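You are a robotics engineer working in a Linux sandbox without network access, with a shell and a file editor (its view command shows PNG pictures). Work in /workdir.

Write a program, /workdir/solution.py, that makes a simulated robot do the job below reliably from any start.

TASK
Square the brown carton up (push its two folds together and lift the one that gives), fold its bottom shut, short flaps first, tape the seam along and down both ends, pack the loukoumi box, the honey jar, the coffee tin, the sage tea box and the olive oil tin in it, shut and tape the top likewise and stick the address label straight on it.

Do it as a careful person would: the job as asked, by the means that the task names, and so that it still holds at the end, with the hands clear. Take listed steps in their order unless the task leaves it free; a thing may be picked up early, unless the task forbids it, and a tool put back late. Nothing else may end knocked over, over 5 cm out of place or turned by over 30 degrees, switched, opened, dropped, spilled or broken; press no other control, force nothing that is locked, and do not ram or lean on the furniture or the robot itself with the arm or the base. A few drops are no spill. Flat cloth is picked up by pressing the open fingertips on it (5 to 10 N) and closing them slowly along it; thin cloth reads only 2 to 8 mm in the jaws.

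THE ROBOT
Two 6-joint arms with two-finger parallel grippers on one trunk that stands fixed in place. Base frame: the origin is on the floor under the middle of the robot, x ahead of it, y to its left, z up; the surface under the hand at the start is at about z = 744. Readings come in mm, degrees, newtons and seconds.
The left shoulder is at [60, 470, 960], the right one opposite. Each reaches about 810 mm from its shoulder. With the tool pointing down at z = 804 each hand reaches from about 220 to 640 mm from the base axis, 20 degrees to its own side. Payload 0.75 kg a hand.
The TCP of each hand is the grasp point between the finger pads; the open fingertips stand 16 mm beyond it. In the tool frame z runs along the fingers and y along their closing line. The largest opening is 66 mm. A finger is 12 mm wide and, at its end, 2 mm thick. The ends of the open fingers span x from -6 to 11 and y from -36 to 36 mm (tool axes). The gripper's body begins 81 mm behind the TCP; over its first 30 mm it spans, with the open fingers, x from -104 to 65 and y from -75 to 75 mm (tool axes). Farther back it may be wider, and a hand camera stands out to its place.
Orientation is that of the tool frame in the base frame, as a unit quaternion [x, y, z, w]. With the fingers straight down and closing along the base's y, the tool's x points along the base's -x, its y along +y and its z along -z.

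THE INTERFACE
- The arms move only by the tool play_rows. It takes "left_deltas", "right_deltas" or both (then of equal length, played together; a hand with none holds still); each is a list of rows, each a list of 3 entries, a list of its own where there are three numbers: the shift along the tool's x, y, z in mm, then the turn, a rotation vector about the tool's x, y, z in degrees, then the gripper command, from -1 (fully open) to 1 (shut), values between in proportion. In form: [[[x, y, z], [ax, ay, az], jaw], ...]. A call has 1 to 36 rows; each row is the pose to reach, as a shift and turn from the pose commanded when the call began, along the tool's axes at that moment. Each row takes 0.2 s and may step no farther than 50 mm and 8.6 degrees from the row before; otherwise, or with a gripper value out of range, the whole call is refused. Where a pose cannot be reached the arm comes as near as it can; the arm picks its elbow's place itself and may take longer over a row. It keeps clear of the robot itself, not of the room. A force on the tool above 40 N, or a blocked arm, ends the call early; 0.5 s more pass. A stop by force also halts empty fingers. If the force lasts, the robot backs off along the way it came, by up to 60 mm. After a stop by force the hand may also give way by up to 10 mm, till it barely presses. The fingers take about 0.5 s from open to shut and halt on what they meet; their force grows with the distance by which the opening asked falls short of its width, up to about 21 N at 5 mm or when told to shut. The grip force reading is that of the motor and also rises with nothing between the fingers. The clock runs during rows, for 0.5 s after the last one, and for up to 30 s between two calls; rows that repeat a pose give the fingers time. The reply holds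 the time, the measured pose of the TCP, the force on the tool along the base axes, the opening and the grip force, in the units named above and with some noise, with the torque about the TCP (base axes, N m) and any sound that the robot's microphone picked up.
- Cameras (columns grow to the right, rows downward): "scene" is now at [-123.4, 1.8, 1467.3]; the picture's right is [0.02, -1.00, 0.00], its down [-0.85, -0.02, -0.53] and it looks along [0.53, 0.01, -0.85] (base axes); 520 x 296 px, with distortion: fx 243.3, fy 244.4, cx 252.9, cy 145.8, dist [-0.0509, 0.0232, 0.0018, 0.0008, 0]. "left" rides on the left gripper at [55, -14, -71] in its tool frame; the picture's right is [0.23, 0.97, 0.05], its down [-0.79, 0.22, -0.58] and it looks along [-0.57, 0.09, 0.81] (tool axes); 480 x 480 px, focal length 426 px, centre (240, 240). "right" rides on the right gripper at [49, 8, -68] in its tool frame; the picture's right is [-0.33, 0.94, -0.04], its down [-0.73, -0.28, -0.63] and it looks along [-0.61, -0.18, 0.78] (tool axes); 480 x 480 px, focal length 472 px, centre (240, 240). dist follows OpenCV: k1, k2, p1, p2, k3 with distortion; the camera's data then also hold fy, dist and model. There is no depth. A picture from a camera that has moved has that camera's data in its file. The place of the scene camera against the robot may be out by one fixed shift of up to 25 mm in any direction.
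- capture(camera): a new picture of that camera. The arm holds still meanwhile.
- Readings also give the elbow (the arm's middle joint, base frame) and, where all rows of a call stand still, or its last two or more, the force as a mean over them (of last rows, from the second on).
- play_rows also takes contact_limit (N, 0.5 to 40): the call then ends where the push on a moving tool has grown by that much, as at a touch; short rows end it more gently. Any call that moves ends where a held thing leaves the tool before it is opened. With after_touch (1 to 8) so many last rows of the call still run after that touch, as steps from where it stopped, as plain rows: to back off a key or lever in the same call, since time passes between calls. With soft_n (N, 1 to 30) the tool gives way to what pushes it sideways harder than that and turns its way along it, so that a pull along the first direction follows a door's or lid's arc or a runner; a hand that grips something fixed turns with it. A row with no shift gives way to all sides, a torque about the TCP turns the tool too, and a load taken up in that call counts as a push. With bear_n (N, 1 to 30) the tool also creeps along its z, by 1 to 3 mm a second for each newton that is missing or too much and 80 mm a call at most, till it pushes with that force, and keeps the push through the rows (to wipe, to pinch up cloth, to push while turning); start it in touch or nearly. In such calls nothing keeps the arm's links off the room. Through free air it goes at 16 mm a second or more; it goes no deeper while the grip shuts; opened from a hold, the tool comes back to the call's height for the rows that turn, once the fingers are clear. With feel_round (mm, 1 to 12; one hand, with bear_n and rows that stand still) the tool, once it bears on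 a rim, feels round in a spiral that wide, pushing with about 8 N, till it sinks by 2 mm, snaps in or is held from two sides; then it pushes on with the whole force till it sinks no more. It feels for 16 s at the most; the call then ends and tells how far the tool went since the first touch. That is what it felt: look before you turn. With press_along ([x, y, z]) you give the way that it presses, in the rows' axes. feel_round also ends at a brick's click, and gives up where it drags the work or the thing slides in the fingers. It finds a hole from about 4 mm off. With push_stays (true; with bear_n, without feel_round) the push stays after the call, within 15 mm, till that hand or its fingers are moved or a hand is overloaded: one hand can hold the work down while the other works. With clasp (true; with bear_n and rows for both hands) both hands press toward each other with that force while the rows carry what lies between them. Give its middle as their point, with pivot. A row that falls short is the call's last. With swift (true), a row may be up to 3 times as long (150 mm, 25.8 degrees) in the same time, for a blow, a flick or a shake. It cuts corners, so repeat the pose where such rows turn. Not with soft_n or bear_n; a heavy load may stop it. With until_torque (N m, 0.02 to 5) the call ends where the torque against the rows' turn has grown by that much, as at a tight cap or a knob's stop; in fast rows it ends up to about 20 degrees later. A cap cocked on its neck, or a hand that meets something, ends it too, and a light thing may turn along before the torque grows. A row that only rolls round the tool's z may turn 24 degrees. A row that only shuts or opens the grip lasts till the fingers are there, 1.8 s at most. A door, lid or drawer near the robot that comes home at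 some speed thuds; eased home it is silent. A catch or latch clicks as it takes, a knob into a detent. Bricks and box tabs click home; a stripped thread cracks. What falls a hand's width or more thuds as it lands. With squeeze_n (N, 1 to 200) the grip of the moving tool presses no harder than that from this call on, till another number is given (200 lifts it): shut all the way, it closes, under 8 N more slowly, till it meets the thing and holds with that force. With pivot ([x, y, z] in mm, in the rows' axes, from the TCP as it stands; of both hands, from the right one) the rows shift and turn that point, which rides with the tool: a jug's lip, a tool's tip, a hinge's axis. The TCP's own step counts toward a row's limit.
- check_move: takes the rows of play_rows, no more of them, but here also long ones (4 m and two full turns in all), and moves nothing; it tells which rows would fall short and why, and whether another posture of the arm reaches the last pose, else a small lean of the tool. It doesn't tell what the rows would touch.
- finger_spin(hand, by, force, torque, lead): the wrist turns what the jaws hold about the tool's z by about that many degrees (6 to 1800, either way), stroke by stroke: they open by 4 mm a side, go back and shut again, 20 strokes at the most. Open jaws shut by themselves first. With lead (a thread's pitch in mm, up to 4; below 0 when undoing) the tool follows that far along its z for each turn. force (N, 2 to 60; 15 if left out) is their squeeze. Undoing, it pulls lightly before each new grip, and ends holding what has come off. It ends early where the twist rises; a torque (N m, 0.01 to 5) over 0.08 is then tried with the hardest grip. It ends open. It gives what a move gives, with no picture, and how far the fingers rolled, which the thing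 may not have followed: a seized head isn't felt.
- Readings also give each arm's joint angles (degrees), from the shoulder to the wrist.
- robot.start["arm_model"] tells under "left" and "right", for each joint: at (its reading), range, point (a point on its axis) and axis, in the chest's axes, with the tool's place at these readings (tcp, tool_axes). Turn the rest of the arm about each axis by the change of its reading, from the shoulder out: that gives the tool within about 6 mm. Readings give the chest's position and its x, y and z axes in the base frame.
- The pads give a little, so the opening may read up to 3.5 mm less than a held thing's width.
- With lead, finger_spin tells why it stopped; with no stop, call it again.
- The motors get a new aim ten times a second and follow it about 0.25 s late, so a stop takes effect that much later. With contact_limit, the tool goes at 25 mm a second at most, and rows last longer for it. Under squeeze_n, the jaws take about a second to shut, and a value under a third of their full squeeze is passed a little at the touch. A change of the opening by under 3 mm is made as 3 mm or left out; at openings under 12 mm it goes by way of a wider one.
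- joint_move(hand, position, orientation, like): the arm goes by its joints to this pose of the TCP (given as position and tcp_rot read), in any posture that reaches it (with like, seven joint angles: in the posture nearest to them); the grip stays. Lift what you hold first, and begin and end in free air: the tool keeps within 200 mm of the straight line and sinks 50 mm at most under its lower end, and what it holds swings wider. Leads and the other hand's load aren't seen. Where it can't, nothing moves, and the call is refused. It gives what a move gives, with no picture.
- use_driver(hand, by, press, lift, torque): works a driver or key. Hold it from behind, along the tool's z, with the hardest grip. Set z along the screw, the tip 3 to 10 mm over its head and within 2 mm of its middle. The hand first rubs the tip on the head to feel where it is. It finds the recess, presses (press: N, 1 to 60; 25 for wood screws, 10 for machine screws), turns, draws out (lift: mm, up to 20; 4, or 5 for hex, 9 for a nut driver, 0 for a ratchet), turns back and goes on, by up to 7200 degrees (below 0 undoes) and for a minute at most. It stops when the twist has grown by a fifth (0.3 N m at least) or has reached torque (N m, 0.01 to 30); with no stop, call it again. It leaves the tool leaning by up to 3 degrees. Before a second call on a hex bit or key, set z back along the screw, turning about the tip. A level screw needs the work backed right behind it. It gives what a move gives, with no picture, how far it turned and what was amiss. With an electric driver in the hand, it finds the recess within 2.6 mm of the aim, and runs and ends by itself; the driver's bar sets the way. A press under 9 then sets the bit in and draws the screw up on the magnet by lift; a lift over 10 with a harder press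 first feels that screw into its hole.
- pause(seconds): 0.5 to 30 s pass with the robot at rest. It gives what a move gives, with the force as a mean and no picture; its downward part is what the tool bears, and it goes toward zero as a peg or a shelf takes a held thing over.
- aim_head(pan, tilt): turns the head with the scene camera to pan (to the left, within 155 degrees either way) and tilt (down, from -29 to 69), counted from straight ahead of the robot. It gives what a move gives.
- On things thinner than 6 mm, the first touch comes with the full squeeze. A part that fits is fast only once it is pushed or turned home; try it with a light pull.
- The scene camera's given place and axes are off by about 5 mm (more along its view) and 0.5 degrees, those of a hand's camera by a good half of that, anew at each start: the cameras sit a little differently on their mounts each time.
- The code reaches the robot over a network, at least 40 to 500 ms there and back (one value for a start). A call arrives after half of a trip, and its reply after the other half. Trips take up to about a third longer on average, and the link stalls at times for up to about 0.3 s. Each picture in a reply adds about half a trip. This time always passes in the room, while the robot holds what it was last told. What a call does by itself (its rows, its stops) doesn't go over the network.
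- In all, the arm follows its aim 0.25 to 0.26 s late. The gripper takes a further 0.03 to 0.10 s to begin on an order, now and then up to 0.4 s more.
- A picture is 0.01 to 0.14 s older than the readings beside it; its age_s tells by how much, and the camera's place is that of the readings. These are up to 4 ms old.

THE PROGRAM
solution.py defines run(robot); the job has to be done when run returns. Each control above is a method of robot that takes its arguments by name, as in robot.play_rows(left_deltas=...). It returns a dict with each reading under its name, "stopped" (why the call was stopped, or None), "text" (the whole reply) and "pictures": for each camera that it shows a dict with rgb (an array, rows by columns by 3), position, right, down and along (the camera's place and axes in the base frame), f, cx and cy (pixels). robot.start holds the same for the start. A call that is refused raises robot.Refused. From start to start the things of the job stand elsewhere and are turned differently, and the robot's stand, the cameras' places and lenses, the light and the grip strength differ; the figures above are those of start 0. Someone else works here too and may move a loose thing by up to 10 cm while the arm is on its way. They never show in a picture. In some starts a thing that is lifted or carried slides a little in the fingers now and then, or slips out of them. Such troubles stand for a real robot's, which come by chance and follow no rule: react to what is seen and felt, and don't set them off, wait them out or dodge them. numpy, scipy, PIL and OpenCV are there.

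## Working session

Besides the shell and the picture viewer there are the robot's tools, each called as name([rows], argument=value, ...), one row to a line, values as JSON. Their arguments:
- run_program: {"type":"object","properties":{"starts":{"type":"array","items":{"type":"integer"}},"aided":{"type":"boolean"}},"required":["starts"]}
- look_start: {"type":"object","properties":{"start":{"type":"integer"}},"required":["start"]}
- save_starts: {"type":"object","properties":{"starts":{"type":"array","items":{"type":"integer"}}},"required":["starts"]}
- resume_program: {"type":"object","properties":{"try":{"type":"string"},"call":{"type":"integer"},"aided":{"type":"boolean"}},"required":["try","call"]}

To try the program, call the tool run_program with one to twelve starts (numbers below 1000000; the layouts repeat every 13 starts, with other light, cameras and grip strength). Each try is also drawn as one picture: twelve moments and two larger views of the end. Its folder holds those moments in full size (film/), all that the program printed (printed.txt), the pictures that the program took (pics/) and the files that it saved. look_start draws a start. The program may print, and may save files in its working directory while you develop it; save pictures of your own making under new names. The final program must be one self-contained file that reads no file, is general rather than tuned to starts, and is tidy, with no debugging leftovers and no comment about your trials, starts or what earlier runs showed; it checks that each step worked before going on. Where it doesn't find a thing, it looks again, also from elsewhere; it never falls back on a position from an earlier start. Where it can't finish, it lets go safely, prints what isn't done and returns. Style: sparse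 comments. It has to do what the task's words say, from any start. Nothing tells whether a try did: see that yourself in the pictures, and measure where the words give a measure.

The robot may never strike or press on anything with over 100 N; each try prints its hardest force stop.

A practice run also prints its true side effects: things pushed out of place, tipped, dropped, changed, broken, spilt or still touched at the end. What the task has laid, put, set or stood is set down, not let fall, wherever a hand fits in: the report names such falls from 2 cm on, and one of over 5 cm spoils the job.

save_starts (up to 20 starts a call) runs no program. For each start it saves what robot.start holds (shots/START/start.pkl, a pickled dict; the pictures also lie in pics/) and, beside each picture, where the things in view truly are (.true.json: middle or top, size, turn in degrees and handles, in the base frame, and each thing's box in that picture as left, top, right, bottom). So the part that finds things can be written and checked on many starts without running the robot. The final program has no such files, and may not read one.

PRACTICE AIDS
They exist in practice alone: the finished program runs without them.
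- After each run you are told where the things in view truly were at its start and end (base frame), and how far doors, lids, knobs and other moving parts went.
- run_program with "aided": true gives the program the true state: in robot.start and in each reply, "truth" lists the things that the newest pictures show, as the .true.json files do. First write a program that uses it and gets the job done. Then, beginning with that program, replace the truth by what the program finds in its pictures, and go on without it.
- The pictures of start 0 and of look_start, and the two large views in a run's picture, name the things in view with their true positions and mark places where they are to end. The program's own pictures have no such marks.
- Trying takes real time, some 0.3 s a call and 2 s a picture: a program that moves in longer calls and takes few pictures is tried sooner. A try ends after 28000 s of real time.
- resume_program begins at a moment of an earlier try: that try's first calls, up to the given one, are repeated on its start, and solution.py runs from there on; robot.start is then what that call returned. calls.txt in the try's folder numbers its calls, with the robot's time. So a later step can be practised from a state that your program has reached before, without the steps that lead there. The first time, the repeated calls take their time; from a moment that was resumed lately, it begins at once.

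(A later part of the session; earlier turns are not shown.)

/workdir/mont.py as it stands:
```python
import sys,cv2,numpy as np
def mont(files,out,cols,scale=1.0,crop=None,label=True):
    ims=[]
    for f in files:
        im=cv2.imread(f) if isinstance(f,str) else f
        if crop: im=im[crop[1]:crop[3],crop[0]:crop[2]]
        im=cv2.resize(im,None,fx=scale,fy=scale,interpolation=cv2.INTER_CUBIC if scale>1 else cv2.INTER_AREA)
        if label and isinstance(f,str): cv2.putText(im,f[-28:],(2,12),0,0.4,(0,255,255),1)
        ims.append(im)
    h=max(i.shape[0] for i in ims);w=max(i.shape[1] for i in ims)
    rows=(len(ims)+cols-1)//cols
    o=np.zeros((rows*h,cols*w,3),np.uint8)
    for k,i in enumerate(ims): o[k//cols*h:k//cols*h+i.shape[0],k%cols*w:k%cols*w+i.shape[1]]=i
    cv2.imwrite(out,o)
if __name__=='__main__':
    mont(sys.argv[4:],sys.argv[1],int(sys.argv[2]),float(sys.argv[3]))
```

View /workdir/v/a.png

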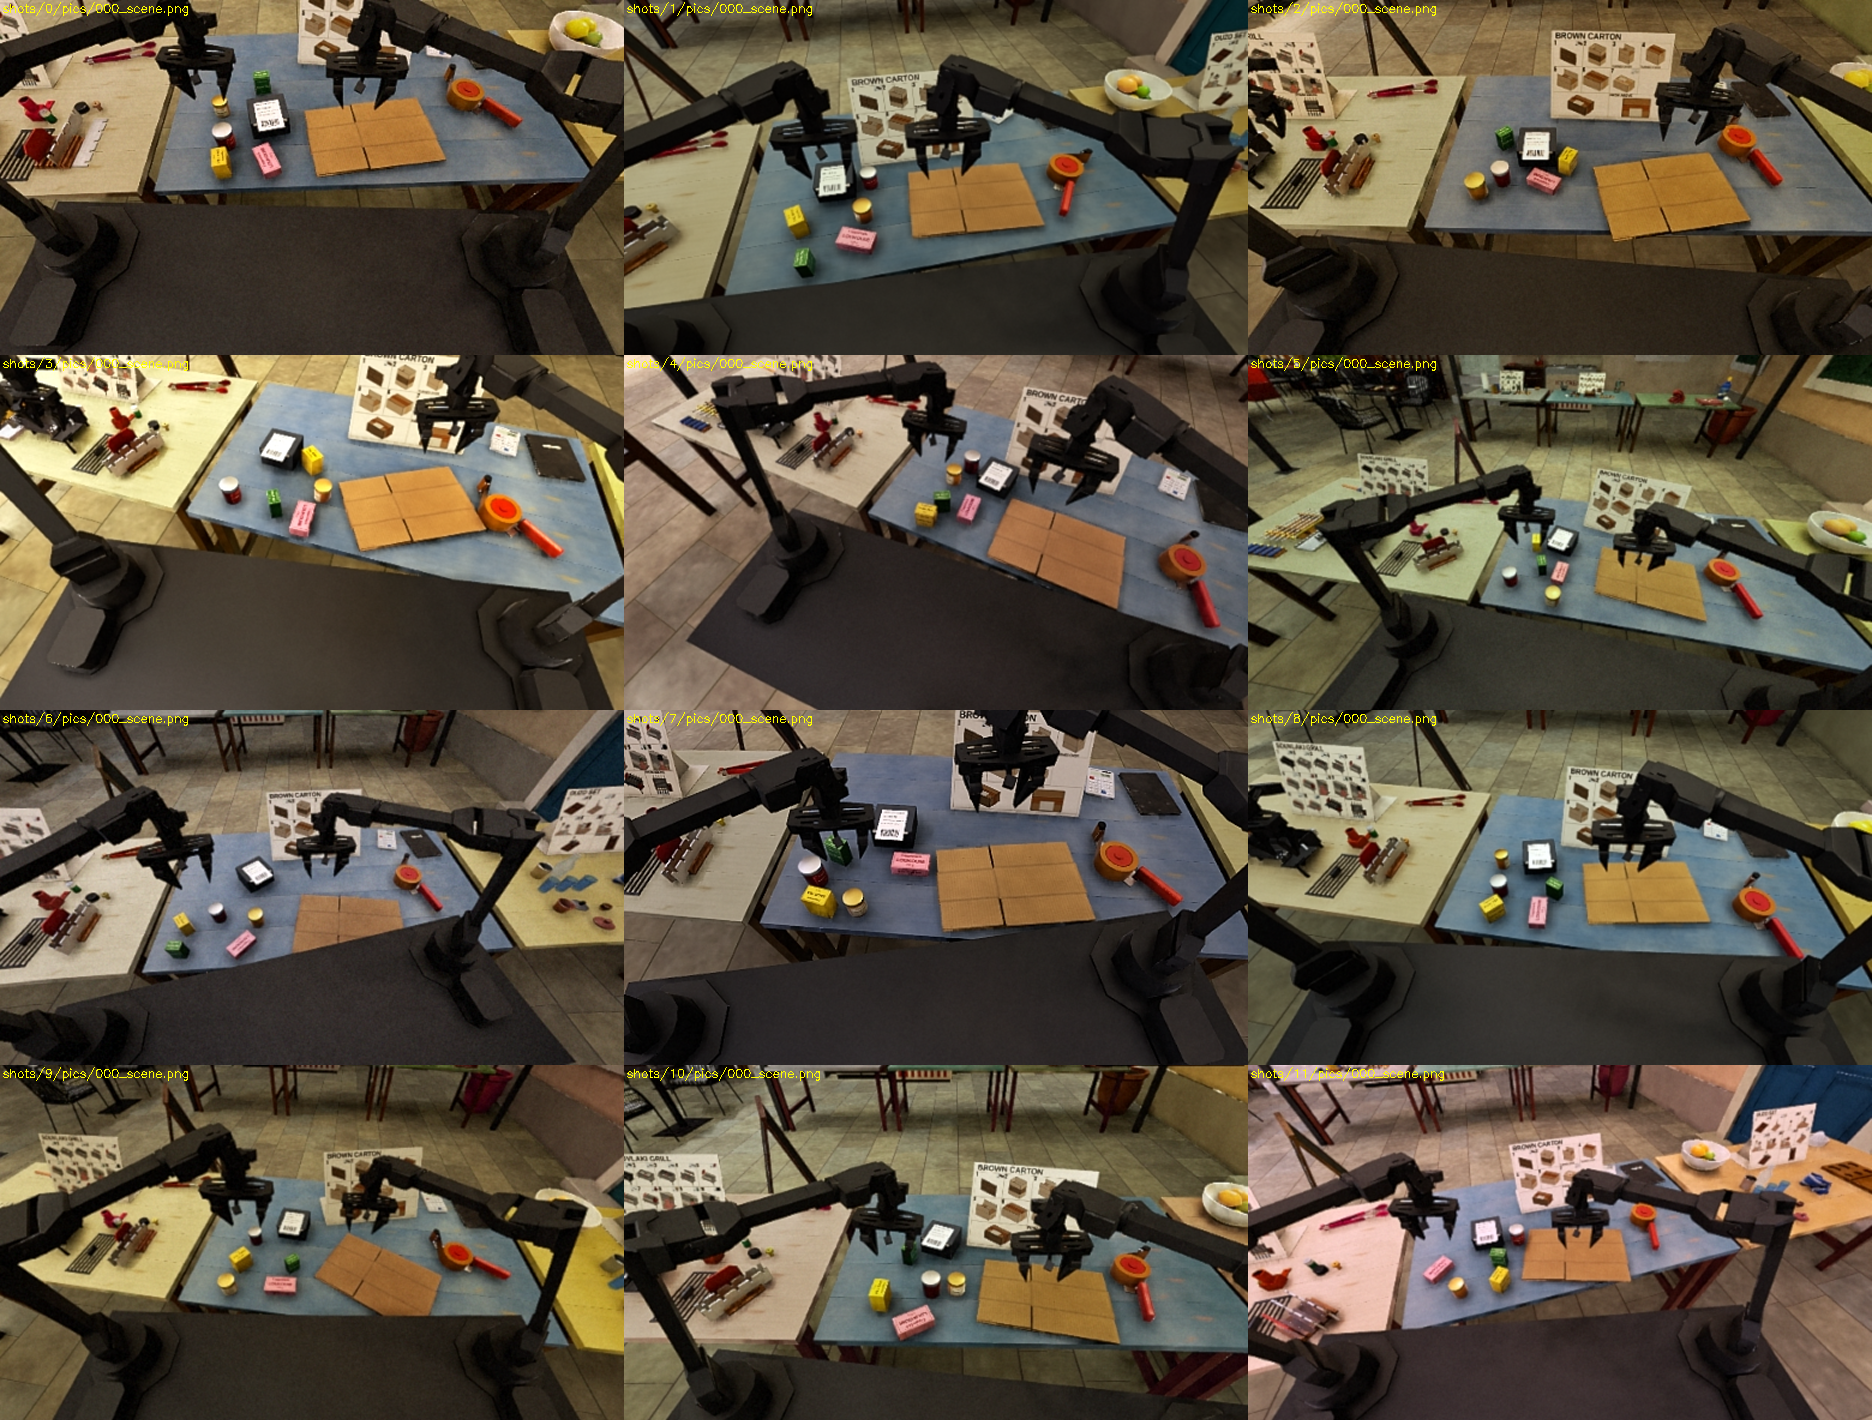

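```bash
cd /workdir; cat > solution.py <<'E'
import numpy as np, os, json, time
from scipy.spatial.transform import Rotation as Ro
def run(robot):
    print([a for a in dir(robot) if not a.startswith('_')])
    print(os.getcwd())
    s=robot.start
    print(s.keys())
    print(json.dumps(s.get('truth'))[:300])
    t=time.time()
    r=robot.play_rows(right_deltas=[[[0,0,-10*k],[0,0,0],-1] for k in range(1,4)])
    print(time.time()-t); print(r.keys(), r['pictures'].keys()); print(r['text'])
    r=robot.check_move(right_deltas=[[[-100*k,0,0],[0,0,0],-1] for k in range(1,6)])
    print(r.keys()); print(r['text'])
    t=time.time()
    r=robot.aim_head(pan=-15,tilt=45)
    print(time.time()-t); print(r.keys(), r['pictures'].keys()); print(r['text'])
    t=time.time()
    r=robot.capture(camera='scene')
    print(time.time()-t); print(r.keys(), r['pictures'].keys()); print(r['text'])
    print(json.dumps(r.get('truth')))
    r=robot.pause(seconds=1)
    print(r['text'])
E
```

```text
(no output)
```

run_program(starts=[0], aided=true)

```text
start 0: the program ran to its end; ended at 4 s after 5 calls; force stops 0; side effects: none; picture: runs/003_start0/film.png
truly, at the start (base frame, mm): loukoumi box middle [358.0, 102.0, 761.0], turned 27.0 degrees; brown carton inside top [418.0, -147.0, 828.0], turned -81.0 degrees; honey jar middle [561.0, 271.0, 775.0], turned -93.0 degrees; coffee tin middle [426.0, 236.0, 782.0], turned 5.0 degrees; sage tea box middle [335.0, 230.0, 779.0], turned -167.0 degrees; olive oil tin middle [671.0, 144.0, 782.0], turned -80.0 degrees; address label middle [486.0, 102.0, 819.0], turned -76.0 degrees; brown carton left bottom flap middle [370.0, -115.0, 753.0], turned to 0.0 degrees (shut 90.0, open 0.0); brown carton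 front bottom flap middle [372.0, -155.0, 746.0], turned to 0.0 degrees (shut 90.0, open 0.0); label feeder middle [511.0, 108.0, 782.0], turned -76.0 degrees; brown carton left wall middle [456.0, -101.0, 753.0], turned to 2.0 degrees (shut 90.0, open 0.0); brown carton back bottom flap middle [398.0, -313.0, 756.0], turned to 0.0 degrees (shut 90.0, open 0.0); brown carton left top flap middle [542.0, -87.0, 753.0], turned to 0.0 degrees (shut 90.0, open 0.0); brown carton back wall middle [488.0, -298.0, 756.0], turned to 178.0 degrees (shut 90.0, open 0.0); brown carton front top flap middle [552.0, -126.0, 746.0], turned to 0.0 degrees (shut 90.0, open 0.0); brown carton back top flap middle [578.0, -284.0, 756.0], turned to 0.0 degrees (shut 90.0, open 0.0)
truly, at the end (base frame, mm): loukoumi box middle [358.0, 102.0, 761.0], turned 27.0 degrees; brown carton inside top [418.0, -147.0, 828.0], turned -81.0 degrees; honey jar middle [561.0, 271.0, 775.0], turned -93.0 degrees; coffee tin middle [426.0, 236.0, 782.0], turned 5.0 degrees; sage tea box middle [335.0, 230.0, 779.0], turned -167.0 degrees; olive oil tin middle [671.0, 144.0, 782.0], turned -80.0 degrees; address label middle [486.0, 102.0, 819.0], turned -76.0 degrees; label feeder middle [511.0, 108.0, 782.0], turned -76.0 degrees; brown carton left bottom flap middle [370.0, -115.0, 753.0], turned to 0.0 degrees (shut 90.0, open 0.0); brown carton front bottom flap middle [372.0, -155.0, 746.0], turned to 0.0 degrees (shut 90.0, open 0.0); brown carton left wall middle [456.0, -101.0, 753.0], turned to 2.0 degrees (shut 90.0, open 0.0); brown carton back bottom flap middle [398.0, -313.0, 756.0], turned to 0.0 degrees (shut 90.0, open 0.0); brown carton left top flap middle [542.0, -87.0, 753.0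], turned to 0.0 degrees (shut 90.0, open 0.0); brown carton back wall middle [488.0, -298.0, 756.0], turned to 178.0 degrees (shut 90.0, open 0.0); brown carton front top flap middle [552.0, -126.0, 746.0], turned to 0.0 degrees (shut 90.0, open 0.0); brown carton back top flap middle [578.0, -284.0, 756.0], turned to 0.0 degrees (shut 90.0, open 0.0)
truly, parts that move: brown carton left bottom flap turns from 90 (shut) to 0 (open) degrees: 0 at the start, 0 to 0 on the way, 0 at the end; brown carton front bottom flap turns from 90 (shut) to 0 (open) degrees: 0 at the start, 0 to 0 on the way, 0 at the end; brown carton left wall turns from 90 (shut) to 0 (open) degrees: 2 at the start, 2 to 2 on the way, 2 at the end; brown carton back bottom flap turns from 90 (shut) to 0 (open) degrees: 0 at the start, 0 to 0 on the way, 0 at the end; brown carton left top flap turns from 90 (shut) to 0 (open) degrees: 0 at the start, 0 to 0 on the way, 0 at the end; brown carton back wall turns from 90 (shut) to 0 (open) degrees: 178 at the start, 178 to 178 on the way, 178 at the end; brown carton front top flap turns from 90 (shut) to 0 (open) degrees: 0 at the start, 0 to 0 on the way, 0 at the end; brown carton back top flap turns from 90 (shut) to 0 (open) degrees: 0 at the start, 0 to 0 on the way, 0 at the end
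0, 753.0], "handles": [[342.0, -145.0, 754.0]], "moves": "turns", "axis": [0.16, -0.99, 0.03], "pivot": [410.0, -108.0, 753.0], "now": 0.0, "shut_open": [90.0, 0.0]}, {"name": "brown carton front bottom flap", "centre": [372.0, -155.0, 746.0], "handles": [[334.0, -122.0, 746.0]], "moves": "turns", "axis": [-0.16, 0.99, 0.0], "pivot": [412.0, -148.0, 746.0], "now": 0.0, "shut_open": [90.0, 0.0]}, {"name": "brown carton left wall", "centre": [456.0, -101.0, 753.0], "moves": "turns", "axis": [-0.99, -0.16, 0.0], "pivot": [469.0, -180.0, 754.0], "now": 2.0, "shut_open": [90.0, 0.0]}, {"name": "brown carton back bottom flap", "centre": [398.0, -313.0, 756.0], "handles": [[372.0, -356.0, 756.0]], "moves": "turns", "axis": [0.16, -0.99, 0.0], "pivot": [438.0, -306.0, 756.0], "now": 0.0, "shut_open": [90.0, 0.0]}, {"name": "brown carton left top flap", "centre": [542.0, -87.0, 753.0], "handles": [[574.0, -82.0, 753.0]], "moves": "turns", "axis": [-0.16, 0.99, -0.03], "pivot": [502.0, -93.0, 753.0], "now": 0.0, "shut_open": [90.0, 0.0]}, {"name": "brown carton back wall", "centre": [488.0, -298.0, 756.0], "moves": "turns", "axis": [-0.99, -0.16, 0.0], "pivot": [507.0, -417.0, 754.0], "now": 178.0, "shut_open": [90.0, 0.0]}, {"name": "brown carton front top flap", "centre": [552.0, -126.0, 746.0], "handles": [[584.0, -121.0, 746.0]], "moves": "turns", "axis": [0.16, -0.99, 0.0], "pivot": [512.0, -132.0, 746.0], "now": 0.0, "shut_open": [90.0, 0.0]}, {"name": "brown carton back top flap", "centre": [578.0, -284.0, 756.0], "handles": [[610.0, -278.0, 756.0]], "moves": "turns", "axis": [-0.16, 0.99, 0.0], "pivot": [538.0, -290.0, 756.0], "now": 0.0, "shut_open": [90.0, 0.0]}]
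time_s: 4.1
left_position: [360.9, 210.0, 1020.6]
left_tcp_rot: [0.002, 1.0, 0.007, -0.006]
left_ft_force: [-0.3, 1.2, -0.8]
left_mean force: [-0.32, 0.47, -0.41]
left_moment: [-0.02, -0.05, -0.07]
left_grip_width: 66.1
left_gripper_force: 0.1
left_joint angles: [40.9, 8.4, 0.0, 86.9, -0.2, 85.8, 40.7]
left_elbow: [138.1, 402.9, 1248.0]
right_position: [327.9, -127.3, 1060.3]
right_tcp_rot: [-0.003, 1.0, -0.004, -0.005]
right_ft_force: [-5.1, -7.9, -4.9]
right_mean force: [-5.65, -7.28, -4.45]
right_moment: [0.23, -0.05, 0.0]
right_grip_width: 66.1
right_gripper_force: 0.1
right_joint angles: [51.9, 15.8, 0.0, 68.8, 0.2, 96.2, 51.6]
right_elbow: [146.0, -360.0, 1232.1]
chest position: [-0.0, -0.1, 960.0]
chest axes: [[1.0, 0.0, 0.0], [0.0, 1.0, 0.0], [0.0, 0.0, 1.0]]
head pan, tilt: [-15.0, 45.0]
```

```bash
cd /workdir; ls -R runs/003_start0 | head -40; cut -c1-420 runs/003_start0/printed.txt | grep -v '^left_\|^right_\|^chest' ; cat runs/003_start0/calls.txt
```

```text
runs/003_start0:
calls.txt
film
film.png
pics
printed.txt
solution.py

runs/003_start0/film:
00_0s.png
01_0s.png
02_0s.png
03_3s.png
04_3s.png
05_3s.png
06_3s.png
07_3s.png
08_3s.png
09_4s.png
10_4s.png
11_4s.png

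runs/003_start0/pics:
000_left.json
000_left.png
000_right.json
000_right.png
000_scene.json
000_scene.png
004_scene.json
004_scene.png
['Refused', 'start']
/workdir/runs/003_start0
dict_keys(['stopped', 'text', 'time_s', 'left_position', 'left_tcp_rot', 'left_ft_force', 'left_moment', 'left_grip_width', 'left_gripper_force', 'left_joint angles', 'left_elbow', 'right_position', 'right_tcp_rot', 'right_ft_force', 'right_moment', 'right_grip_width', 'right_gripper_force', 'right_joint angles', 'right_elbow', 'chest position', 'chest axes', 'head pan, tilt', 'truth', 'pictures', 'arm_model'])
[{"name": "loukoumi box", "centre": [358.0, 102.0, 761.0], "size": [100.0, 52.0, 34.0], "yaw": 27.0, "tilt": 0, "foot_top_z": [744.0, 778.0]}, {"name": "brown carton inside", "top": [418.0, -147.0, 828.0], "size": [228.0, 148.0], "yaw": -81.0}, {"name": "honey jar", "centre": [561.0, 271.0, 775.0], 
0.7184770107269287
dict_keys(['stopped', 'text', 'time_s', 'left_position', 'left_tcp_rot', 'left_ft_force', 'left_moment', 'left_grip_width', 'left_gripper_force', 'left_joint angles', 'left_elbow', 'right_position', 'right_tcp_rot', 'right_ft_force', 'right_moment', 'right_grip_width', 'right_gripper_force', 'right_joint angles', 'right_elbow', "right joints allow a turn about the tool's z of", 'chest position', 'chest axes', 'head p
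time_s: 1.2
right joints allow a turn about the tool's z of: [120.0, -220.0]
head pan, tilt: [1.3, 58.3]
dict_keys(['stopped', 'text', 'right hand would fall short', 'truth', 'pictures'])
right hand would fall short: row 2, 3, 4, 5 (row 2: the arm is stretched; short by 75.0 mm and 0.0 degrees; no clear posture reaches the last pose from here)
0.7166805267333984
dict_keys(['stopped', 'text', 'time_s', 'left_position', 'left_tcp_rot', 'left_ft_force', 'left_moment', 'left_grip_width', 'left_gripper_force', 'left_joint angles', 'left_elbow', 'right_position', 'right_tcp_rot', 'right_ft_force', 'right_moment', 'right_grip_width', 'right_gripper_force', 'right_joint angles', 'right_elbow', 'chest position', 'chest axes', 'head pan, tilt', 'truth', 'pictures']) dict_keys([])
time_s: 2.5
head pan, tilt: [-15.0, 45.0]
0.8476626873016357
dict_keys(['stopped', 'text', 'taken', 'truth', 'pictures']) dict_keys(['scene'])
taken
[{"name": "loukoumi box", "centre": [358.0, 102.0, 761.0], "size": [100.0, 52.0, 34.0], "yaw": 27.0, "tilt": 0, "foot_top_z": [744.0, 778.0]}, {"name": "brown carton inside", "top": [418.0, -147.0, 828.0], "size": [228.0, 148.0], "yaw": -81.0}, {"name": "honey jar", "centre": [561.0, 271.0, 775.0], "size": [50.0, 50.0, 62.0], "yaw": -93.0, "tilt": 0, "foot_top_z": [744.0, 807.0]}, {"name": "coffee tin", "centre": [42
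time_s: 4.1
head pan, tilt: [-15.0, 45.0]
1 1.2 s play_rows
2 1.2 s check_move
3 2.5 s aim_head
4 2.5 s capture
5 4.1 s pause
```

```bash
cd /workdir; mkdir -p src; cat > src/kin.py <<'E'
import numpy as np
import cv2
from scipy.optimize import least_squares
from scipy.spatial.transform import Rotation

X, Y, Z = np.eye(3)
SIDE = {"left": 1.0, "right": -1.0}


def vec(*a):
    return np.array(a, float)


def unit(v):
    v = np.asarray(v, float)
    return v / np.linalg.norm(v)


def norm(v):
    return float(np.linalg.norm(v))


def rot(axis, deg):
    return Rotation.from_rotvec(unit(axis) * np.radians(deg)).as_matrix()


def expm(v):
    return Rotation.from_rotvec(np.radians(v)).as_matrix()


def logm(R):
    return np.degrees(Rotation.from_matrix(R).as_rotvec())


def wrap(a, period=360.0):
    return (a + period / 2) % period - period / 2


def heading(v):
    return float(np.degrees(np.arctan2(v[1], v[0])))


def sind(a):
    return np.sin(np.radians(a))


def cosd(a):
    return np.cos(np.radians(a))


def frame(z, x=None, y=None):
    """Tool axes from the fingers' direction and a hint for one other axis."""
    z = unit(z)
    if x is not None:
        y = unit(np.cross(z, x))
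    x = unit(np.cross(y, z))
    return np.column_stack([x, np.cross(z, x), z])


UPPER, CRANK, FORE, HAND = 305.94, 11.31, 300.0, 200.0
LIMITS = np.array([[-175, 175], [-104, 70], [2, 178], [-175, 175], [-105, 126], [-175, 175]], float)


def shoulder(hand):
    return vec(60, 470 * SIDE[hand], 960)


def turn_y(a):
    c, s = cosd(a), sind(a)
    return np.array([[c, 0, s], [0, 1, 0], [-s, 0, c]])


def turn_z(a):
    c, s = cosd(a), sind(a)
    return np.array([[c, -s, 0], [s, c, 0], [0, 0, 1]])


def chain(hand, q):
    """Elbow, wrist, TCP and tool axes at the six joint angles q."""
    s = SIDE[hand]
    R = turn_z(-s * q[0])
    elbow = shoulder(hand) + UPPER * (R @ turn_y(q[1] + CRANK))[:, 2]
    R = R @ turn_y(q[1] + q[2])
    wrist = elbow + FORE * R[:, 2]
    R = R @ turn_z(-s * q[3]) @ turn_y(q[4]) @ turn_z(-s * q[5])
    return elbow, wrist, wrist + HAND * R[:, 2], R


def postures(hand, p, R):
    """The elbow-up joint angles that give this pose, limits not applied."""
    s = SIDE[hand]
    w = p - HAND * R[:, 2] - shoulder(hand)
    d = norm(w)
    if not 120 < d < UPPER + FORE - 0.5:
        return []
    az = heading(w)
    bend = np.degrees(np.arccos((d * d - UPPER ** 2 - FORE ** 2) / (2 * UPPER * FORE)))
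    lift = np.degrees(np.arccos(w[2] / d) - np.arcsin(FORE * sind(bend) / d))
    W = (turn_z(az) @ turn_y(lift + bend)).T @ R
    b = np.degrees(np.arccos(np.clip(W[2, 2], -1, 1)))
    a = heading(W[:, 2])
    c = heading((-W[2, 0], W[2, 1]))
    return [vec(-s * az, lift - CRANK, bend + CRANK, wrap(-s * (a + k)), sg * b, wrap(-s * (c + k)))
            for k, sg in ((0, 1), (180, -1))]


def margin(q):
    return float(min((q - LIMITS[:, 0]).min(), (LIMITS[:, 1] - q).min()))
E
cat > t.py <<'E'
import pickle,sys
sys.path.insert(0,'src')
from kin import *
np.set_printoptions(precision=2,suppress=True,linewidth=150)
for s in range(13):
    d=pickle.load(open(f'shots/{s}/start.pkl','rb'))
    for h in SIDE:
        q=np.delete(d[h+'_joint angles'],2)
        e,w,p,R=chain(h,q)
        Rm=Rotation.from_quat(d[h+'_tcp_rot']).as_matrix(); pm=vec(*d[h+'_position'])
        c=d['pictures'][h]
        print(s,h[0],pm,p-pm,logm(R.T@Rm),abs(postures(h,pm,Rm)[0]-q).max().round(2),'cam',Rm.T@(c['position']-pm),Rm.T@c['along'],Rm.T@c['right'],c['f'],c['rgb'].shape)
    c=d['pictures']['scene']; print('   ',d['chest position'],d['head pan, tilt'],c['position'],c['f'],c['dist'],c['rgb'].shape)
E
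python3 t.py
```

```text
0 l [ 360.6  209.8 1020.6] [ 0.27 -0.43 -0.26] [ 0.03 -0.03  0.03] 0.13 cam [ 55.36 -12.65 -71.89] [-0.57  0.09  0.82] [0.23 0.97 0.05] 426.2 (480, 480, 3)
0 r [ 328.3 -127.  1030.4] [ 0.48  0.35 -0.37] [ 0.   -0.07 -0.04] 0.15 cam [ 49.27   7.14 -67.72] [-0.6  -0.18  0.78] [-0.33  0.94 -0.03] 471.5 (480, 480, 3)
    [-0.0, -0.1, 960.0] [1.3, 58.3] [-123.4    1.8 1467.3] 243.3 [-0.05  0.02  0.    0.    0.  ] (296, 520, 3)
1 l [ 318.3  152.9 1054.7] [ 0.26 -0.47 -0.48] [ 0.02 -0.02 -0.09] 0.13 cam [ 49.23 -14.03 -71.69] [-0.52  0.16  0.84] [0.34 0.94 0.03] 408.1 (480, 480, 3)
1 r [ 277.1  -80.1 1068.9] [ 0.12  0.38 -0.13] [ 0.02 -0.1   0.06] 0.15 cam [ 51.66  11.8  -71.76] [-0.53 -0.2   0.83] [-0.35  0.93  0.  ] 445.5 (480, 480, 3)
    [-0.1, -0.0, 960.0] [-7.0, 47.0] [-108.6  -12.  1485.3] 245.5 [-0.    0.02 -0.   -0.    0.  ] (296, 520, 3)
2 l [ 333.7  708.1 1025.4] [ 0.29  0.07 -0.52] [-0.02 -0.06 -0.13] 0.1 cam [ 46.47  -9.31 -71.33] [-0.53  0.15  0.83] [ 0.25  0.97 -0.01] 463.6 (480, 480, 3)
2 r [ 359.1 -213.  1062.2] [-0.16  0.58 -0.2 ] [-0.02 -0.08  0.05] 0.1 cam [ 53.47  11.94 -67.7 ] [-0.58 -0.18  0.79] [-0.24  0.97  0.05] 393.3 (480, 480, 3)
    [-0.1, 0.1, 959.8] [5.0, 49.3] [-111.1    8.5 1481.4] 254.0 [-0.07  0.04 -0.    0.    0.  ] (296, 520, 3)
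3 l [423.6 760.8 998.1] [-0.17  0.81 -0.26] [-0.01 -0.04  0.07] 0.13 cam [ 47.69 -15.65 -72.73] [-0.62  0.16  0.77] [ 0.21  0.98 -0.03] 439.0 (480, 480, 3)
3 r [ 384.4 -236.9 1053. ] [ 0.15  0.11 -0.24] [ 0.04 -0.13  0.08] 0.13 cam [ 48.43   5.54 -68.07] [-0.57 -0.17  0.81] [-0.32  0.95 -0.02] 472.5 (480, 480, 3)
    [0.1, 0.0, 960.1] [7.5, 58.1] [-123.8   11.  1467.6] 242.9 [-0.07  0.03 -0.    0.    0.  ] (296, 520, 3)
4 l [ 365.7  201.2 1006.6] [ 0.06 -0.3   0.07] [ 0.05  0.   -0.08] 0.1 cam [ 52.64 -17.1  -75.68] [-0.57  0.16  0.8 ] [ 0.26  0.97 -0.01] 388.7 (480, 480, 3)
4 r [ 272.6  -95.8 1075.7] [-0.05  0.65 -0.67] [-0.07 -0.02  0.09] 0.16 cam [ 48.09  12.31 -67.74] [-0.6  -0.11  0.79] [-0.24  0.97 -0.05] 475.7 (480, 480, 3)
    [-0.1, 0.1, 959.9] [19.7, 56.7] [-126.1   29.1 1469.6] 217.1 [-0.06  0.01 -0.   -0.    0.  ] (296, 520, 3)
5 l [ 306.7  174.9 1057.7] [ 0.7  -0.28 -0.1 ] [ 0.05 -0.08 -0.09] 0.23 cam [ 46.5  -17.26 -73.01] [-0.61  0.18  0.77] [0.29 0.96 0.01] 444.5 (480, 480, 3)
5 r [ 321.  -144.3 1003.2] [-0.02  0.55  0.07] [ 0.1  -0.1   0.02] 0.14 cam [ 49.21  12.04 -68.41] [-0.52 -0.13  0.84] [-0.31  0.95 -0.05] 429.7 (480, 480, 3)
    [0.0, -0.2, 960.0] [11.8, 42.4] [-104.8   21.3 1493.5] 180.7 [0.   0.01 0.   0.   0.  ] (296, 520, 3)
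6 l [ 305.2  178.7 1078.4] [ 0.11 -0.55 -0.02] [-0.06  0.03  0.02] 0.06 cam [ 53.26  -9.31 -74.68] [-0.53  0.2   0.82] [0.36 0.93 0.  ] 476.1 (480, 480, 3)
6 r [ 317.  -155.6 1018.6] [ 0.37  0.06 -0.03] [-0.02  0.04 -0.01] 0.06 cam [ 49.53   8.31 -70.33] [-0.65 -0.15  0.75] [-0.3   0.95 -0.07] 384.0 (480, 480, 3)
    [0.1, -0.0, 959.9] [-14.0, 49.9] [-114.4  -23.2 1480.5] 195.2 [-0.06  0.03  0.    0.    0.  ] (296, 520, 3)
7 l [334.8 111.7 979.8] [-0.01 -0.54 -0.9 ] [ 0.05 -0.07 -0.08] 0.17 cam [ 54.24 -15.16 -75.19] [-0.57  0.1   0.82] [0.3  0.95 0.09] 472.9 (480, 480, 3)
7 r [ 303.  -181.8 1108.4] [ 0.31  0.21 -0.44] [-0.06 -0.05  0.07] 0.11 cam [ 50.47   6.13 -72.58] [-0.63 -0.2   0.75] [-0.24  0.97  0.06] 376.8 (480, 480, 3)
    [0.1, 0.0, 960.1] [-8.5, 54.9] [-119.4  -13.  1472.3] 264.7 [-0.07  0.01  0.   -0.    0.  ] (296, 520, 3)
8 l [ 324.5  718.4 1021.5] [0.02 0.48 0.14] [ 0.01 -0.09 -0.02] 0.15 cam [ 53.75 -12.17 -75.53] [-0.57  0.12  0.81] [0.25 0.97 0.03] 429.2 (480, 480, 3)
8 r [ 264.1 -117.  1071.2] [-0.15  0.25 -0.4 ] [ 0.02 -0.11 -0.04] 0.11 cam [ 55.08   8.31 -72.69] [-0.54 -0.21  0.81] [-0.25  0.97  0.08] 377.4 (480, 480, 3)
    [-0.0, -0.0, 960.0] [2.3, 50.6] [-112.5    3.9 1479.3] 219.2 [-0.01 -0.    0.   -0.    0.  ] (296, 520, 3)
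9 l [ 304.   180.8 1086.1] [ 0.14 -0.73  0.02] [ 0.   -0.01 -0.09] 0.18 cam [ 47.69 -10.94 -71.46] [-0.51  0.2   0.84] [ 0.22  0.97 -0.1 ] 393.2 (480, 480, 3)
9 r [ 396.1 -128.5  965.7] [ 0.59  0.13 -0.25] [-0.01 -0.06 -0.01] 0.19 cam [ 48.58   9.63 -72.28] [-0.57 -0.11  0.82] [-0.31  0.95 -0.09] 442.8 (480, 480, 3)
    [-0.1, -0.1, 960.1] [0.6, 51.0] [-113.     1.  1478.6] 196.5 [-0.05  0.01  0.   -0.    0.  ] (296, 520, 3)
10 l [ 368.3  196.6 1017.4] [ 0.06 -0.37 -0.69] [ 0.02 -0.1   0.03] 0.13 cam [ 54.11  -7.97 -74.14] [-0.58  0.12  0.81] [0.28 0.96 0.07] 462.1 (480, 480, 3)
10 r [ 322.2 -143.3 1022.9] [ 0.21  0.23 -0.34] [-0.1  -0.12 -0.05] 0.18 cam [ 46.98  17.4  -72.67] [-0.57 -0.09  0.81] [-0.19  0.98 -0.03] 417.0 (480, 480, 3)
    [0.1, 0.1, 960.0] [6.4, 43.0] [-103.9   11.5 1492.4] 246.8 [-0.02  0.01  0.   -0.    0.  ] (296, 520, 3)
11 l [ 333.2  253.2 1043.3] [-0.41 -0.19 -0.73] [ 0.05 -0.21  0.01] 0.1 cam [ 48.01  -7.77 -72.5 ] [-0.61  0.23  0.76] [ 0.3   0.95 -0.05] 394.9 (480, 480, 3)
11 r [ 332.6 -115.   976.4] [0.3  0.66 0.02] [ 0.05 -0.03  0.07] 0.19 cam [ 51.21  13.56 -70.56] [-0.63 -0.1   0.77] [-0.2   0.98 -0.04] 384.7 (480, 480, 3)
    [0.1, -0.2, 959.9] [-4.4, 48.0] [-109.4   -7.5 1483.7] 201.6 [-0.03  0.01 -0.    0.    0.  ] (296, 520, 3)
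12 l [ 416.   304.1 1000.6] [ 0.1  -0.53  0.02] [-0.1  -0.09 -0.1 ] 0.13 cam [ 48.82 -13.69 -70.56] [-0.55  0.15  0.82] [0.27 0.96 0.  ] 387.9 (480, 480, 3)
12 r [345.9 -61.6 968.9] [ 0.24 -0.05 -0.52] [-0.1   0.   -0.04] 0.09 cam [ 48.46  13.43 -71.89] [-0.59 -0.16  0.79] [-0.32  0.94 -0.05] 441.4 (480, 480, 3)
    [0.1, -0.0, 959.9] [-9.3, 42.4] [-104.   -16.9 1493.4] 208.6 [-0.07  0.01 -0.   -0.    0.  ] (296, 520, 3)
```

```bash
cd /workdir; cat > src/dev0.py <<'E'

import pickle, json
np.set_printoptions(precision=1, suppress=True, linewidth=170)
LOG = open("log.txt", "w")
REC = []


def log(*a):
    print(*a, file=LOG, flush=True)


class Arm:
    def __init__(self, name, reply):
        self.name, self.jaw = name, -1.0
        self.read(reply)
        self.cp, self.cR = self.p.copy(), self.R.copy()
        if self.width < 64:
            self.jaw = 1.0

    def read(self, r):
        n = self.name
        self.p = vec(*r[n + "_position"])
        self.R = Rotation.from_quat(r[n + "_tcp_rot"]).as_matrix()
        self.q = np.delete(r[n + "_joint angles"], 2)
        self.force, self.moment = vec(*r[n + "_ft_force"]), vec(*r[n + "_moment"])
        self.width = r[n + "_grip_width"]
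        self.grip = r[n + "_gripper_force"]


class Bot:
    def __init__(self, robot):
        self.robot = robot
        self.L, self.R = Arm("left", robot.start), Arm("right", robot.start)
        self.n = 0
        self.truth = {t["name"]: t for t in robot.start.get("truth", [])}

    def call(self, f, **kw):
        r = getattr(self.robot, f)(**kw)
        self.n += 1
        if "left_position" in r:
            self.L.read(r), self.R.read(r)
        self.truth.update({t["name"]: t for t in r.get("truth", [])})
        REC.append(dict(n=self.n, f=f, kw=kw, r=r, arms={a.name: dict(vars(a)) for a in (self.L, self.R)}))
        return r

    def snap(self, cam):
        r = self.call("capture", camera=cam)
        log(self.n, "pic", cam)
        return r["pictures"][cam]

    def show(self, a):
        log(self.n, a.name[0], "p", a.p, "err", a.p - a.cp, logm(a.R @ a.cR.T), "q", a.q, "F", a.force, "w", a.width, a.grip)

    def go(self, *moves, step=35, turn=7, **kw):
        """moves: (arm, [(p,R,jaw)...])"""
        paths = {a: [(a.cp, a.cR, a.jaw)] + [(w + (a.jaw,))[:3] for w in ws] for a, ws in moves}
        rows = {a: [] for a in paths}
        for k in range(1, max(len(p) for p in paths.values())):
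            seg = {a: (p[min(k - 1, len(p) - 1)], p[min(k, len(p) - 1)]) for a, p in paths.items()}
            n = max(1, *[int(np.ceil(max(norm(v[0] - u[0]) / step, norm(logm(u[1].T @ v[1])) / turn))) for u, v in seg.values()])
            for a, (u, v) in seg.items():
                w = logm(u[1].T @ v[1])
                rows[a] += [(u[0] + (v[0] - u[0]) * i / n, u[1] @ expm(w * i / n), v[2]) for i in range(1, n + 1)]
        N = len(next(iter(rows.values())))
        for i in range(0, N, 22):
            args = {a.name + "_deltas": [[(a.cR.T @ (p - a.cp)).tolist(), logm(a.cR.T @ R).tolist(), float(j)] for p, R, j in rs[i:i + 22]] for a, rs in rows.items()}
            r = self.call("play_rows", **args, **kw)
            for a, rs in rows.items():
                a.cp, a.cR, a.jaw = rs[i:i + 22][-1]
                if r["stopped"]:
                    a.cp, a.cR = a.p.copy(), a.R.copy()
                self.show(a)
            extra = [l for l in r["text"].split("\n") if not l.startswith(("left_", "right_", "chest", "head", "time", "truth")) and "allow a turn" not in l]
            if extra:
                log("   !!", extra)
            if r["stopped"]:
                break
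        return r

    def jump(self, a, p, R, like=None):
        kw = dict(hand=a.name, position=list(map(float, p)), orientation=Rotation.from_matrix(R).as_quat().tolist())
        if like is not None:
            kw["like"] = list(map(float, np.insert(like, 2, 0)))
        r = self.call("joint_move", **kw)
        a.cp, a.cR = np.array(p, float), R
        self.show(a)
        return r


def run(robot):
    b = Bot(robot)
    try:
        main(b)
    finally:
        pickle.dump(REC, open("rec.pkl", "wb"))

E
cat > e1.py <<'E'
def main(b):
    L,R=b.L,b.R
    D=frame(-Z,x=-X)
    b.go((L,[(vec(330,450,1080),D)]),(R,[(vec(330,-450,1080),D)]))
    b.snap('scene')
    b.call('aim_head',pan=-20,tilt=45); b.snap('scene')
    b.go((R,[(vec(480,-200,1000),D)])); b.snap('right')
    b.go((R,[(vec(560,-200,960),rot(Y,-25)@D)])); b.snap('right')
    b.go((R,[(vec(620,-150,950),rot(Z,15)@rot(Y,-35)@D)])); b.snap('right')
    b.go((R,[(vec(640,-260,950),rot(Z,15)@rot(Y,-35)@D)])); b.snap('right')
    b.go((R,[(vec(630,-260,860),rot(Z,15)@rot(Y,-35)@D)])); b.snap('right')
    b.go((R,[(vec(610,-150,860),rot(Z,15)@rot(Y,-35)@D)])); b.snap('right')
    b.go((R,[(vec(450,-300,950),D),(vec(420,-500,920),D)])); b.snap('right')
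    b.go((R,[(vec(520,-520,880),rot(Y,15)@D)])); b.snap('right')
    b.go((R,[(vec(600,-520,880),rot(Y,15)@D)])); b.snap('right')
    b.go((R,[(vec(590,-420,850),rot(Z,-80)@D)])); b.snap('right')
    b.go((R,[(vec(590,-420,800),rot(Z,-80)@rot(Y,-25)@D)])); b.snap('right')
    b.go((R,[(vec(500,-450,880),rot(Z,-70)@D)])); b.snap('right')
    b.go((R,[(vec(500,-600,920),D),(vec(560,-670,880),rot(Z,90)@D)])); b.snap('right')
    b.go((L,[(vec(330,250,950),D),(vec(370,100,900),D)])); b.snap('left')
    b.go((L,[(vec(390,100,840),rot(Y,-25)@D)])); b.snap('left')
    b.go((L,[(vec(390,120,900),D),(vec(460,230,870),rot(Z,-90)@rot(Y,-20)@D)])); b.snap('left')
E
cat src/kin.py src/dev0.py e1.py > solution.py
```

```text
(no output)
```

run_program(starts=[0], aided=true)

```text
start 0: the program ran to its end; ended at 40 s after 37 calls; force stops 0; side effects: none; picture: runs/004_start0/film.png
truly, at the start (base frame, mm): loukoumi box middle [358.0, 102.0, 761.0], turned 27.0 degrees; brown carton inside top [418.0, -147.0, 828.0], turned -81.0 degrees; honey jar middle [561.0, 271.0, 775.0], turned -93.0 degrees; coffee tin middle [426.0, 236.0, 782.0], turned 5.0 degrees; sage tea box middle [335.0, 230.0, 779.0], turned -167.0 degrees; olive oil tin middle [671.0, 144.0, 782.0], turned -80.0 degrees; address label middle [486.0, 102.0, 819.0], turned -76.0 degrees; brown carton left bottom flap middle [370.0, -115.0, 753.0], turned to 0.0 degrees (shut 90.0, open 0.0); brown carton front bottom flap middle [372.0, -155.0, 746.0], turned to 0.0 degrees (shut 90.0, open 0.0); label feeder middle [511.0, 108.0, 782.0], turned -76.0 degrees; brown carton left wall middle [456.0, -101.0, 753.0], turned to 2.0 degrees (shut 90.0, open 0.0); brown carton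 back bottom flap middle [398.0, -313.0, 756.0], turned to 0.0 degrees (shut 90.0, open 0.0); brown carton left top flap middle [542.0, -87.0, 753.0], turned to 0.0 degrees (shut 90.0, open 0.0); brown carton back wall middle [488.0, -298.0, 756.0], turned to 178.0 degrees (shut 90.0, open 0.0); brown carton front top flap middle [552.0, -126.0, 746.0], turned to 0.0 degrees (shut 90.0, open 0.0); brown carton back top flap middle [578.0, -284.0, 756.0], turned to 0.0 degrees (shut 90.0, open 0.0)
truly, at the end (base frame, mm): brown carton middle [462.0, -140.0, 746.0], turned -81.0 degrees; loukoumi box middle [358.0, 102.0, 761.0], turned 27.0 degrees; brown carton inside top [418.0, -147.0, 828.0], turned -81.0 degrees; honey jar middle [561.0, 271.0, 775.0], turned -93.0 degrees; coffee tin middle [426.0, 236.0, 782.0], turned 5.0 degrees; sage tea box middle [335.0, 230.0, 779.0], turned -167.0 degrees; olive oil tin middle [671.0, 144.0, 782.0], turned -80.0 degrees; address label middle [486.0, 102.0, 819.0], turned -76.0 degrees; red tape gun middle [618.0, -587.0, 773.0], turned 40.0 degrees; label feeder middle [511.0, 108.0, 782.0], turned -76.0 degrees; brown carton left top flap middle [542.0, -87.0, 753.0], turned to 0.0 degrees (shut 90.0, open 0.0); brown carton left wall middle [456.0, -101.0, 753.0], turned to 2.0 degrees (shut 90.0, open 0.0); brown carton right wall middle [494.0, -338.0, 749.0], turned to 2.0 degrees (shut 90.0, open 0.0); brown carton right top flap middle [581.0, -324.0, 749.0], turned to -0.0 degrees (shut 90.0, open 0.0); brown carton left bottom flap middle [370.0, -115.0, 753.0], turned to 0.0 degrees (shut 90.0, open 0.0); notebook middle [925.0, -712.0, 751.0], turned -81.0 degrees
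truly, parts that move: brown carton left bottom flap turns from 90 (shut) to 0 (open) degrees: 0 at the start, 0 to 0 on the way, 0 at the end; brown carton front bottom flap turns from 90 (shut) to 0 (open) degrees: 0 at the start, 0 to 0 on the way, 0 at the end; brown carton left wall turns from 90 (shut) to 0 (open) degrees: 2 at the start, 2 to 2 on the way, 2 at the end; brown carton back bottom flap turns from 90 (shut) to 0 (open) degrees: 0 at the start, 0 to 0 on the way, 0 at the end; brown carton left top flap turns from 90 (shut) to 0 (open) degrees: 0 at the start, 0 to 0 on the way, 0 at the end; brown carton back wall turns from 90 (shut) to 0 (open) degrees: 178 at the start, 178 to 178 on the way, 178 at the end; brown carton front top flap turns from 90 (shut) to 0 (open) degrees: 0 at the start, 0 to 0 on the way, 0 at the end; brown carton back top flap turns from 90 (shut) to 0 (open) degrees: 0 at the start, 0 to 0 on the way, 0 at the end
```

```bash
cd /workdir; grep -v pic runs/004_start0/log.txt | cut -c1-170; ls runs/004_start0/pics/*.png | xargs -n1 basename | tr '\n' ' '; python3 -c "
import pickle,cv2,glob
from mont import mont
R=pickle.load(open('runs/004_start0/rec.pkl','rb'))
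T={}
for r in R:
    for t in r['r']['truth']: T[t['name']]=t
for n in T:
    if 'carton' not in n or 'right' in n or n=='brown carton': print(T[n])
f=sorted(glob.glob('runs/004_start0/pics/*right.png'))[1:]
mont([cv2.imread(x)[::-1,::-1] for x in f[:6]],'v/a.png',3,1.3)
mont([cv2.imread(x)[::-1,::-1] for x in f[7:]],'v/b.png',3,1.3)
f=sorted(glob.glob('runs/004_start0/pics/*left.png'))[1:]
mont([cv2.imread(x)[::-1,::-1] for x in f],'v/c.png',3,1.0)
"
```

```text
1 l p [ 331.4  448.9 1078.2] err [ 1.4 -1.1 -1.8] [-0.5 -0.1  0.1] q [  4.2 -16.5 103.9   0.4  92.5   4.3] F [8.3 0.2 3.7] w 66.1 0.0
1 r p [ 331.5 -450.2 1078.8] err [ 1.5 -0.2 -1.2] [ 0.3  0.2 -0.1] q [  3.9 -16.2 103.6   0.3  92.9   4. ] F [6.6 0.5 1.9] w 66.1 0.0
5 r p [ 476.6 -199.3  999.4] err [-3.4  0.7 -0.6] [0.3 0.3 0.2] q [32.8 28.9 60.   0.4 91.1 32.7] F [-11.2  -7.4  -4.1] w 66.1 0.1
7 r p [ 560.7 -198.4  965.3] err [0.7 1.6 5.3] [ 0.8  0.2 -0.4] q [ 32.9  29.6  69.  -14.5  60.7  38.2] F [ 1.6 -0.1  4. ] w 66.1 0.0
9 r p [ 616.4 -150.3  949.2] err [-3.6 -0.3 -0.8] [-0.   0.5 -0.3] q [ 33.   39.3  58.4 -13.2  49.9  23.8] F [-13.2  -7.9  -1.7] w 66.1 0.0
11 r p [ 640.6 -261.2  935.7] err [  0.6  -1.2 -14.3] [-0.1  1.5 -0.5] q [20.8 33.8 70.5 -4.8 42.3  9. ] F [15.7  5.7 -1.8] w 66.1 0.0
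13 r p [ 631.6 -257.6  864.3] err [1.6 2.4 4.3] [ 0.7 -0.1 -0.2] q [21.5 36.9 80.2 -7.2 28.  12.1] F [1.7 1.5 3. ] w 66.1 0.0
15 r p [ 609.  -148.3  861.8] err [-1.   1.7  1.8] [0.2 0.3 0.2] q [ 33.5  43.1  68.8 -17.3  35.8  29.6] F [-11.7  -8.4   1.7] w 66.1 0.0
17 r p [ 417.5 -497.5  914.7] err [-2.5  2.5 -5.3] [ 0.7  0.7 -0.2] q [ -4.8   6.7 110.3   0.8  63.8  -5. ] F [10.  -0.7 -0.6] w 66.1 0.0
19 r p [ 517.5 -514.6  877.3] err [-2.5  5.4 -2.7] [ 1.  -0.1 -0.1] q [-5.4 36.7 71.8 -0.3 86.6 -5.4] F [-12.1   1.7  -1. ] w 66.1 0.1
21 r p [ 597.6 -519.3  876.6] err [-2.4  0.7 -3.4] [ 1.   0.3 -0.1] q [ -5.1  62.4  23.2  -0.3 109.8  -5.3] F [-17.5   0.6   0.5] w 66.1 0.1
23 r p [ 587.7 -417.1  836.5] err [ -2.3   2.9 -13.5] [1.1 1.5 0.4] q [ 5.3 44.2 64.8  1.3 72.5 84.5] F [17.6  2.4 -2.5] w 66.1 0.0
25 r p [ 590.3 -414.2  801.1] err [0.3 5.8 1.1] [ 1.5 -0.1 -0.2] q [ 14.6  48.2  67.8 -25.5  67.8 105.4] F [-3.2 -1.   1.2] w 66.1 0.0
27 r p [ 500.9 -447.5  870.8] err [ 0.9  2.5 -9.2] [ 0.3  0.4 -0.2] q [ 2.8 24.1 93.5  0.4 62.8 72.7] F [10.   0.6 -3.2] w 66.1 0.0
29 r p [ 554.4 -659.4  877.6] err [-1.   5.2 -5.5] [ 1.4  0.3 -0.4] q [ -21.4   40.6   63.2    1.1   76.9 -104.4] F [-13.    6.1  -0.3] w 66.1 0.2
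30 r p [ 559.  -664.9  874.4] err [-1.   5.1 -5.6] [ 1.5  0.5 -0.3] q [ -21.7   42.5   60.4    1.1   78.  -111.8] F [-8.1  4.4  0.4] w 66.1 0.0
32 l p [367.9 101.2 899.4] err [-2.1  1.2 -0.6] [ 0.2  0.  -0.1] q [50.2 28.7 79.8 -0.1 71.6 50.1] F [-8.  10.8 -1.6] w 66.1 0.0
34 l p [392.8  97.7 844.9] err [ 2.8 -2.3  4.9] [-0.6  0.   0.6] q [ 56.2  29.   94.8 -29.3  45.3  75.7] F [ 1.3 -2.1  4.1] w 66.1 0.0
36 l p [457.9 230.1 871.4] err [-2.1  0.1  1.4] [-0.1  0.2  0.4] q [ 23.3  23.6  96.9  23.1  53.5 -79.3] F [-9.5  3.1  0.5] w 66.1 0.1
000_left.png 000_right.png 000_scene.png 002_scene.png 004_scene.png 006_right.png 008_right.png 011_right.png 013_right.png 015_right.png 017_right.png 020_right.png 022_right.png 024_right.png 027_right.png 029_right.png 031_right.png 035_right.png 037_left.png 040_left.png 042_left.png {'name': 'loukoumi box', 'centre': [358.0, 102.0, 761.0], 'size': [100.0, 52.0, 34.0], 'yaw': 27.0, 'tilt': 0, 'foot_top_z': [744.0, 778.0]}
{'name': 'honey jar', 'centre': [561.0, 271.0, 775.0], 'size': [50.0, 50.0, 62.0], 'yaw': -93.0, 'tilt': 0, 'foot_top_z': [744.0, 807.0]}
{'name': 'coffee tin', 'centre': [426.0, 236.0, 782.0], 'size': [58.0, 58.0, 76.0], 'yaw': 5.0, 'tilt': 0, 'foot_top_z': [744.0, 820.0]}
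{'name': 'sage tea box', 'centre': [335.0, 230.0, 779.0], 'size': [62.0, 42.0, 70.0], 'yaw': -167.0, 'tilt': 0, 'foot_top_z': [744.0, 814.0]}
{'name': 'olive oil tin', 'centre': [671.0, 144.0, 782.0], 'size': [55.0, 36.0, 76.0], 'yaw': -80.0, 'tilt': 0, 'foot_top_z': [744.0, 820.0]}
{'name': 'address label', 'centre': [486.0, 102.0, 819.0], 'size': [76.0, 114.0, 0.0], 'yaw': -76.0, 'tilt': 0, 'foot_top_z': [819.0, 820.0]}
{'name': 'notched rail', 'centre': [431.0, 742.0, 776.0], 'size': [195.0, 4.0, 49.0], 'yaw': 3.0, 'tilt': 0, 'foot_top_z': [752.0, 801.0]}
{'name': 'red tape gun', 'centre': [618.0, -587.0, 773.0], 'size': [307.0, 125.0, 58.0], 'yaw': 40.0, 'tilt': 0, 'foot_top_z': [744.0, 802.0], 'handles': [[558.0, -660.0, 773.0]]}
{'name': 'label feeder', 'centre': [511.0, 108.0, 782.0], 'size': [120.0, 118.0, 75.0], 'yaw': -76.0, 'tilt': 0, 'foot_top_z': [744.0, 819.0]}
{'name': 'leaflet', 'centre': [904.0, -190.0, 877.0], 'size': [420.0, 193.0, 265.0], 'yaw': -94.0, 'tilt': 0, 'foot_top_z': [744.0, 1010.0]}
{'name': 'brown carton right bottom flap', 'centre': [408.0, -352.0, 749.0], 'handles': [[372.0, -332.0, 748.0]], 'moves': 'turns', 'axis': [-0.16, 0.99, -0.03], 'pivot': [448.0, -345.0, 749.0], 'now': -0.0, 'shut_open': [90.0, 0.0]}
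{'name': 'brown carton right wall', 'centre': [494.0, -338.0, 749.0], 'moves': 'turns', 'axis': [-0.99, -0.16, 0.0], 'pivot': [481.0, -259.0, 748.0], 'now': 2.0, 'shut_open': [90.0, 0.0]}
{'name': 'calculator', 'centre': [945.0, -540.0, 754.0], 'size': [96.0, 140.0, 20.0], 'yaw': -99.0, 'tilt': 0, 'foot_top_z': [744.0, 764.0]}
{'name': 'notebook', 'centre': [925.0, -712.0, 751.0], 'size': [151.0, 213.0, 14.0], 'yaw': -81.0, 'tilt': 0, 'foot_top_z': [744.0, 758.0]}
{'name': 'brown carton right top flap', 'centre': [581.0, -324.0, 749.0], 'handles': [[612.0, -319.0, 749.0]], 'moves': 'turns', 'axis': [0.16, -0.99, 0.03], 'pivot': [540.0, -330.0, 749.0], 'now': -0.0, 'shut_open': [90.0, 0.0]}
{'name': 'brown carton', 'centre': [462.0, -140.0, 746.0], 'size': [240.0, 101.0, 4.0], 'yaw': -81.0, 'tilt': 0, 'foot_top_z': [744.0, 748.0]}
```

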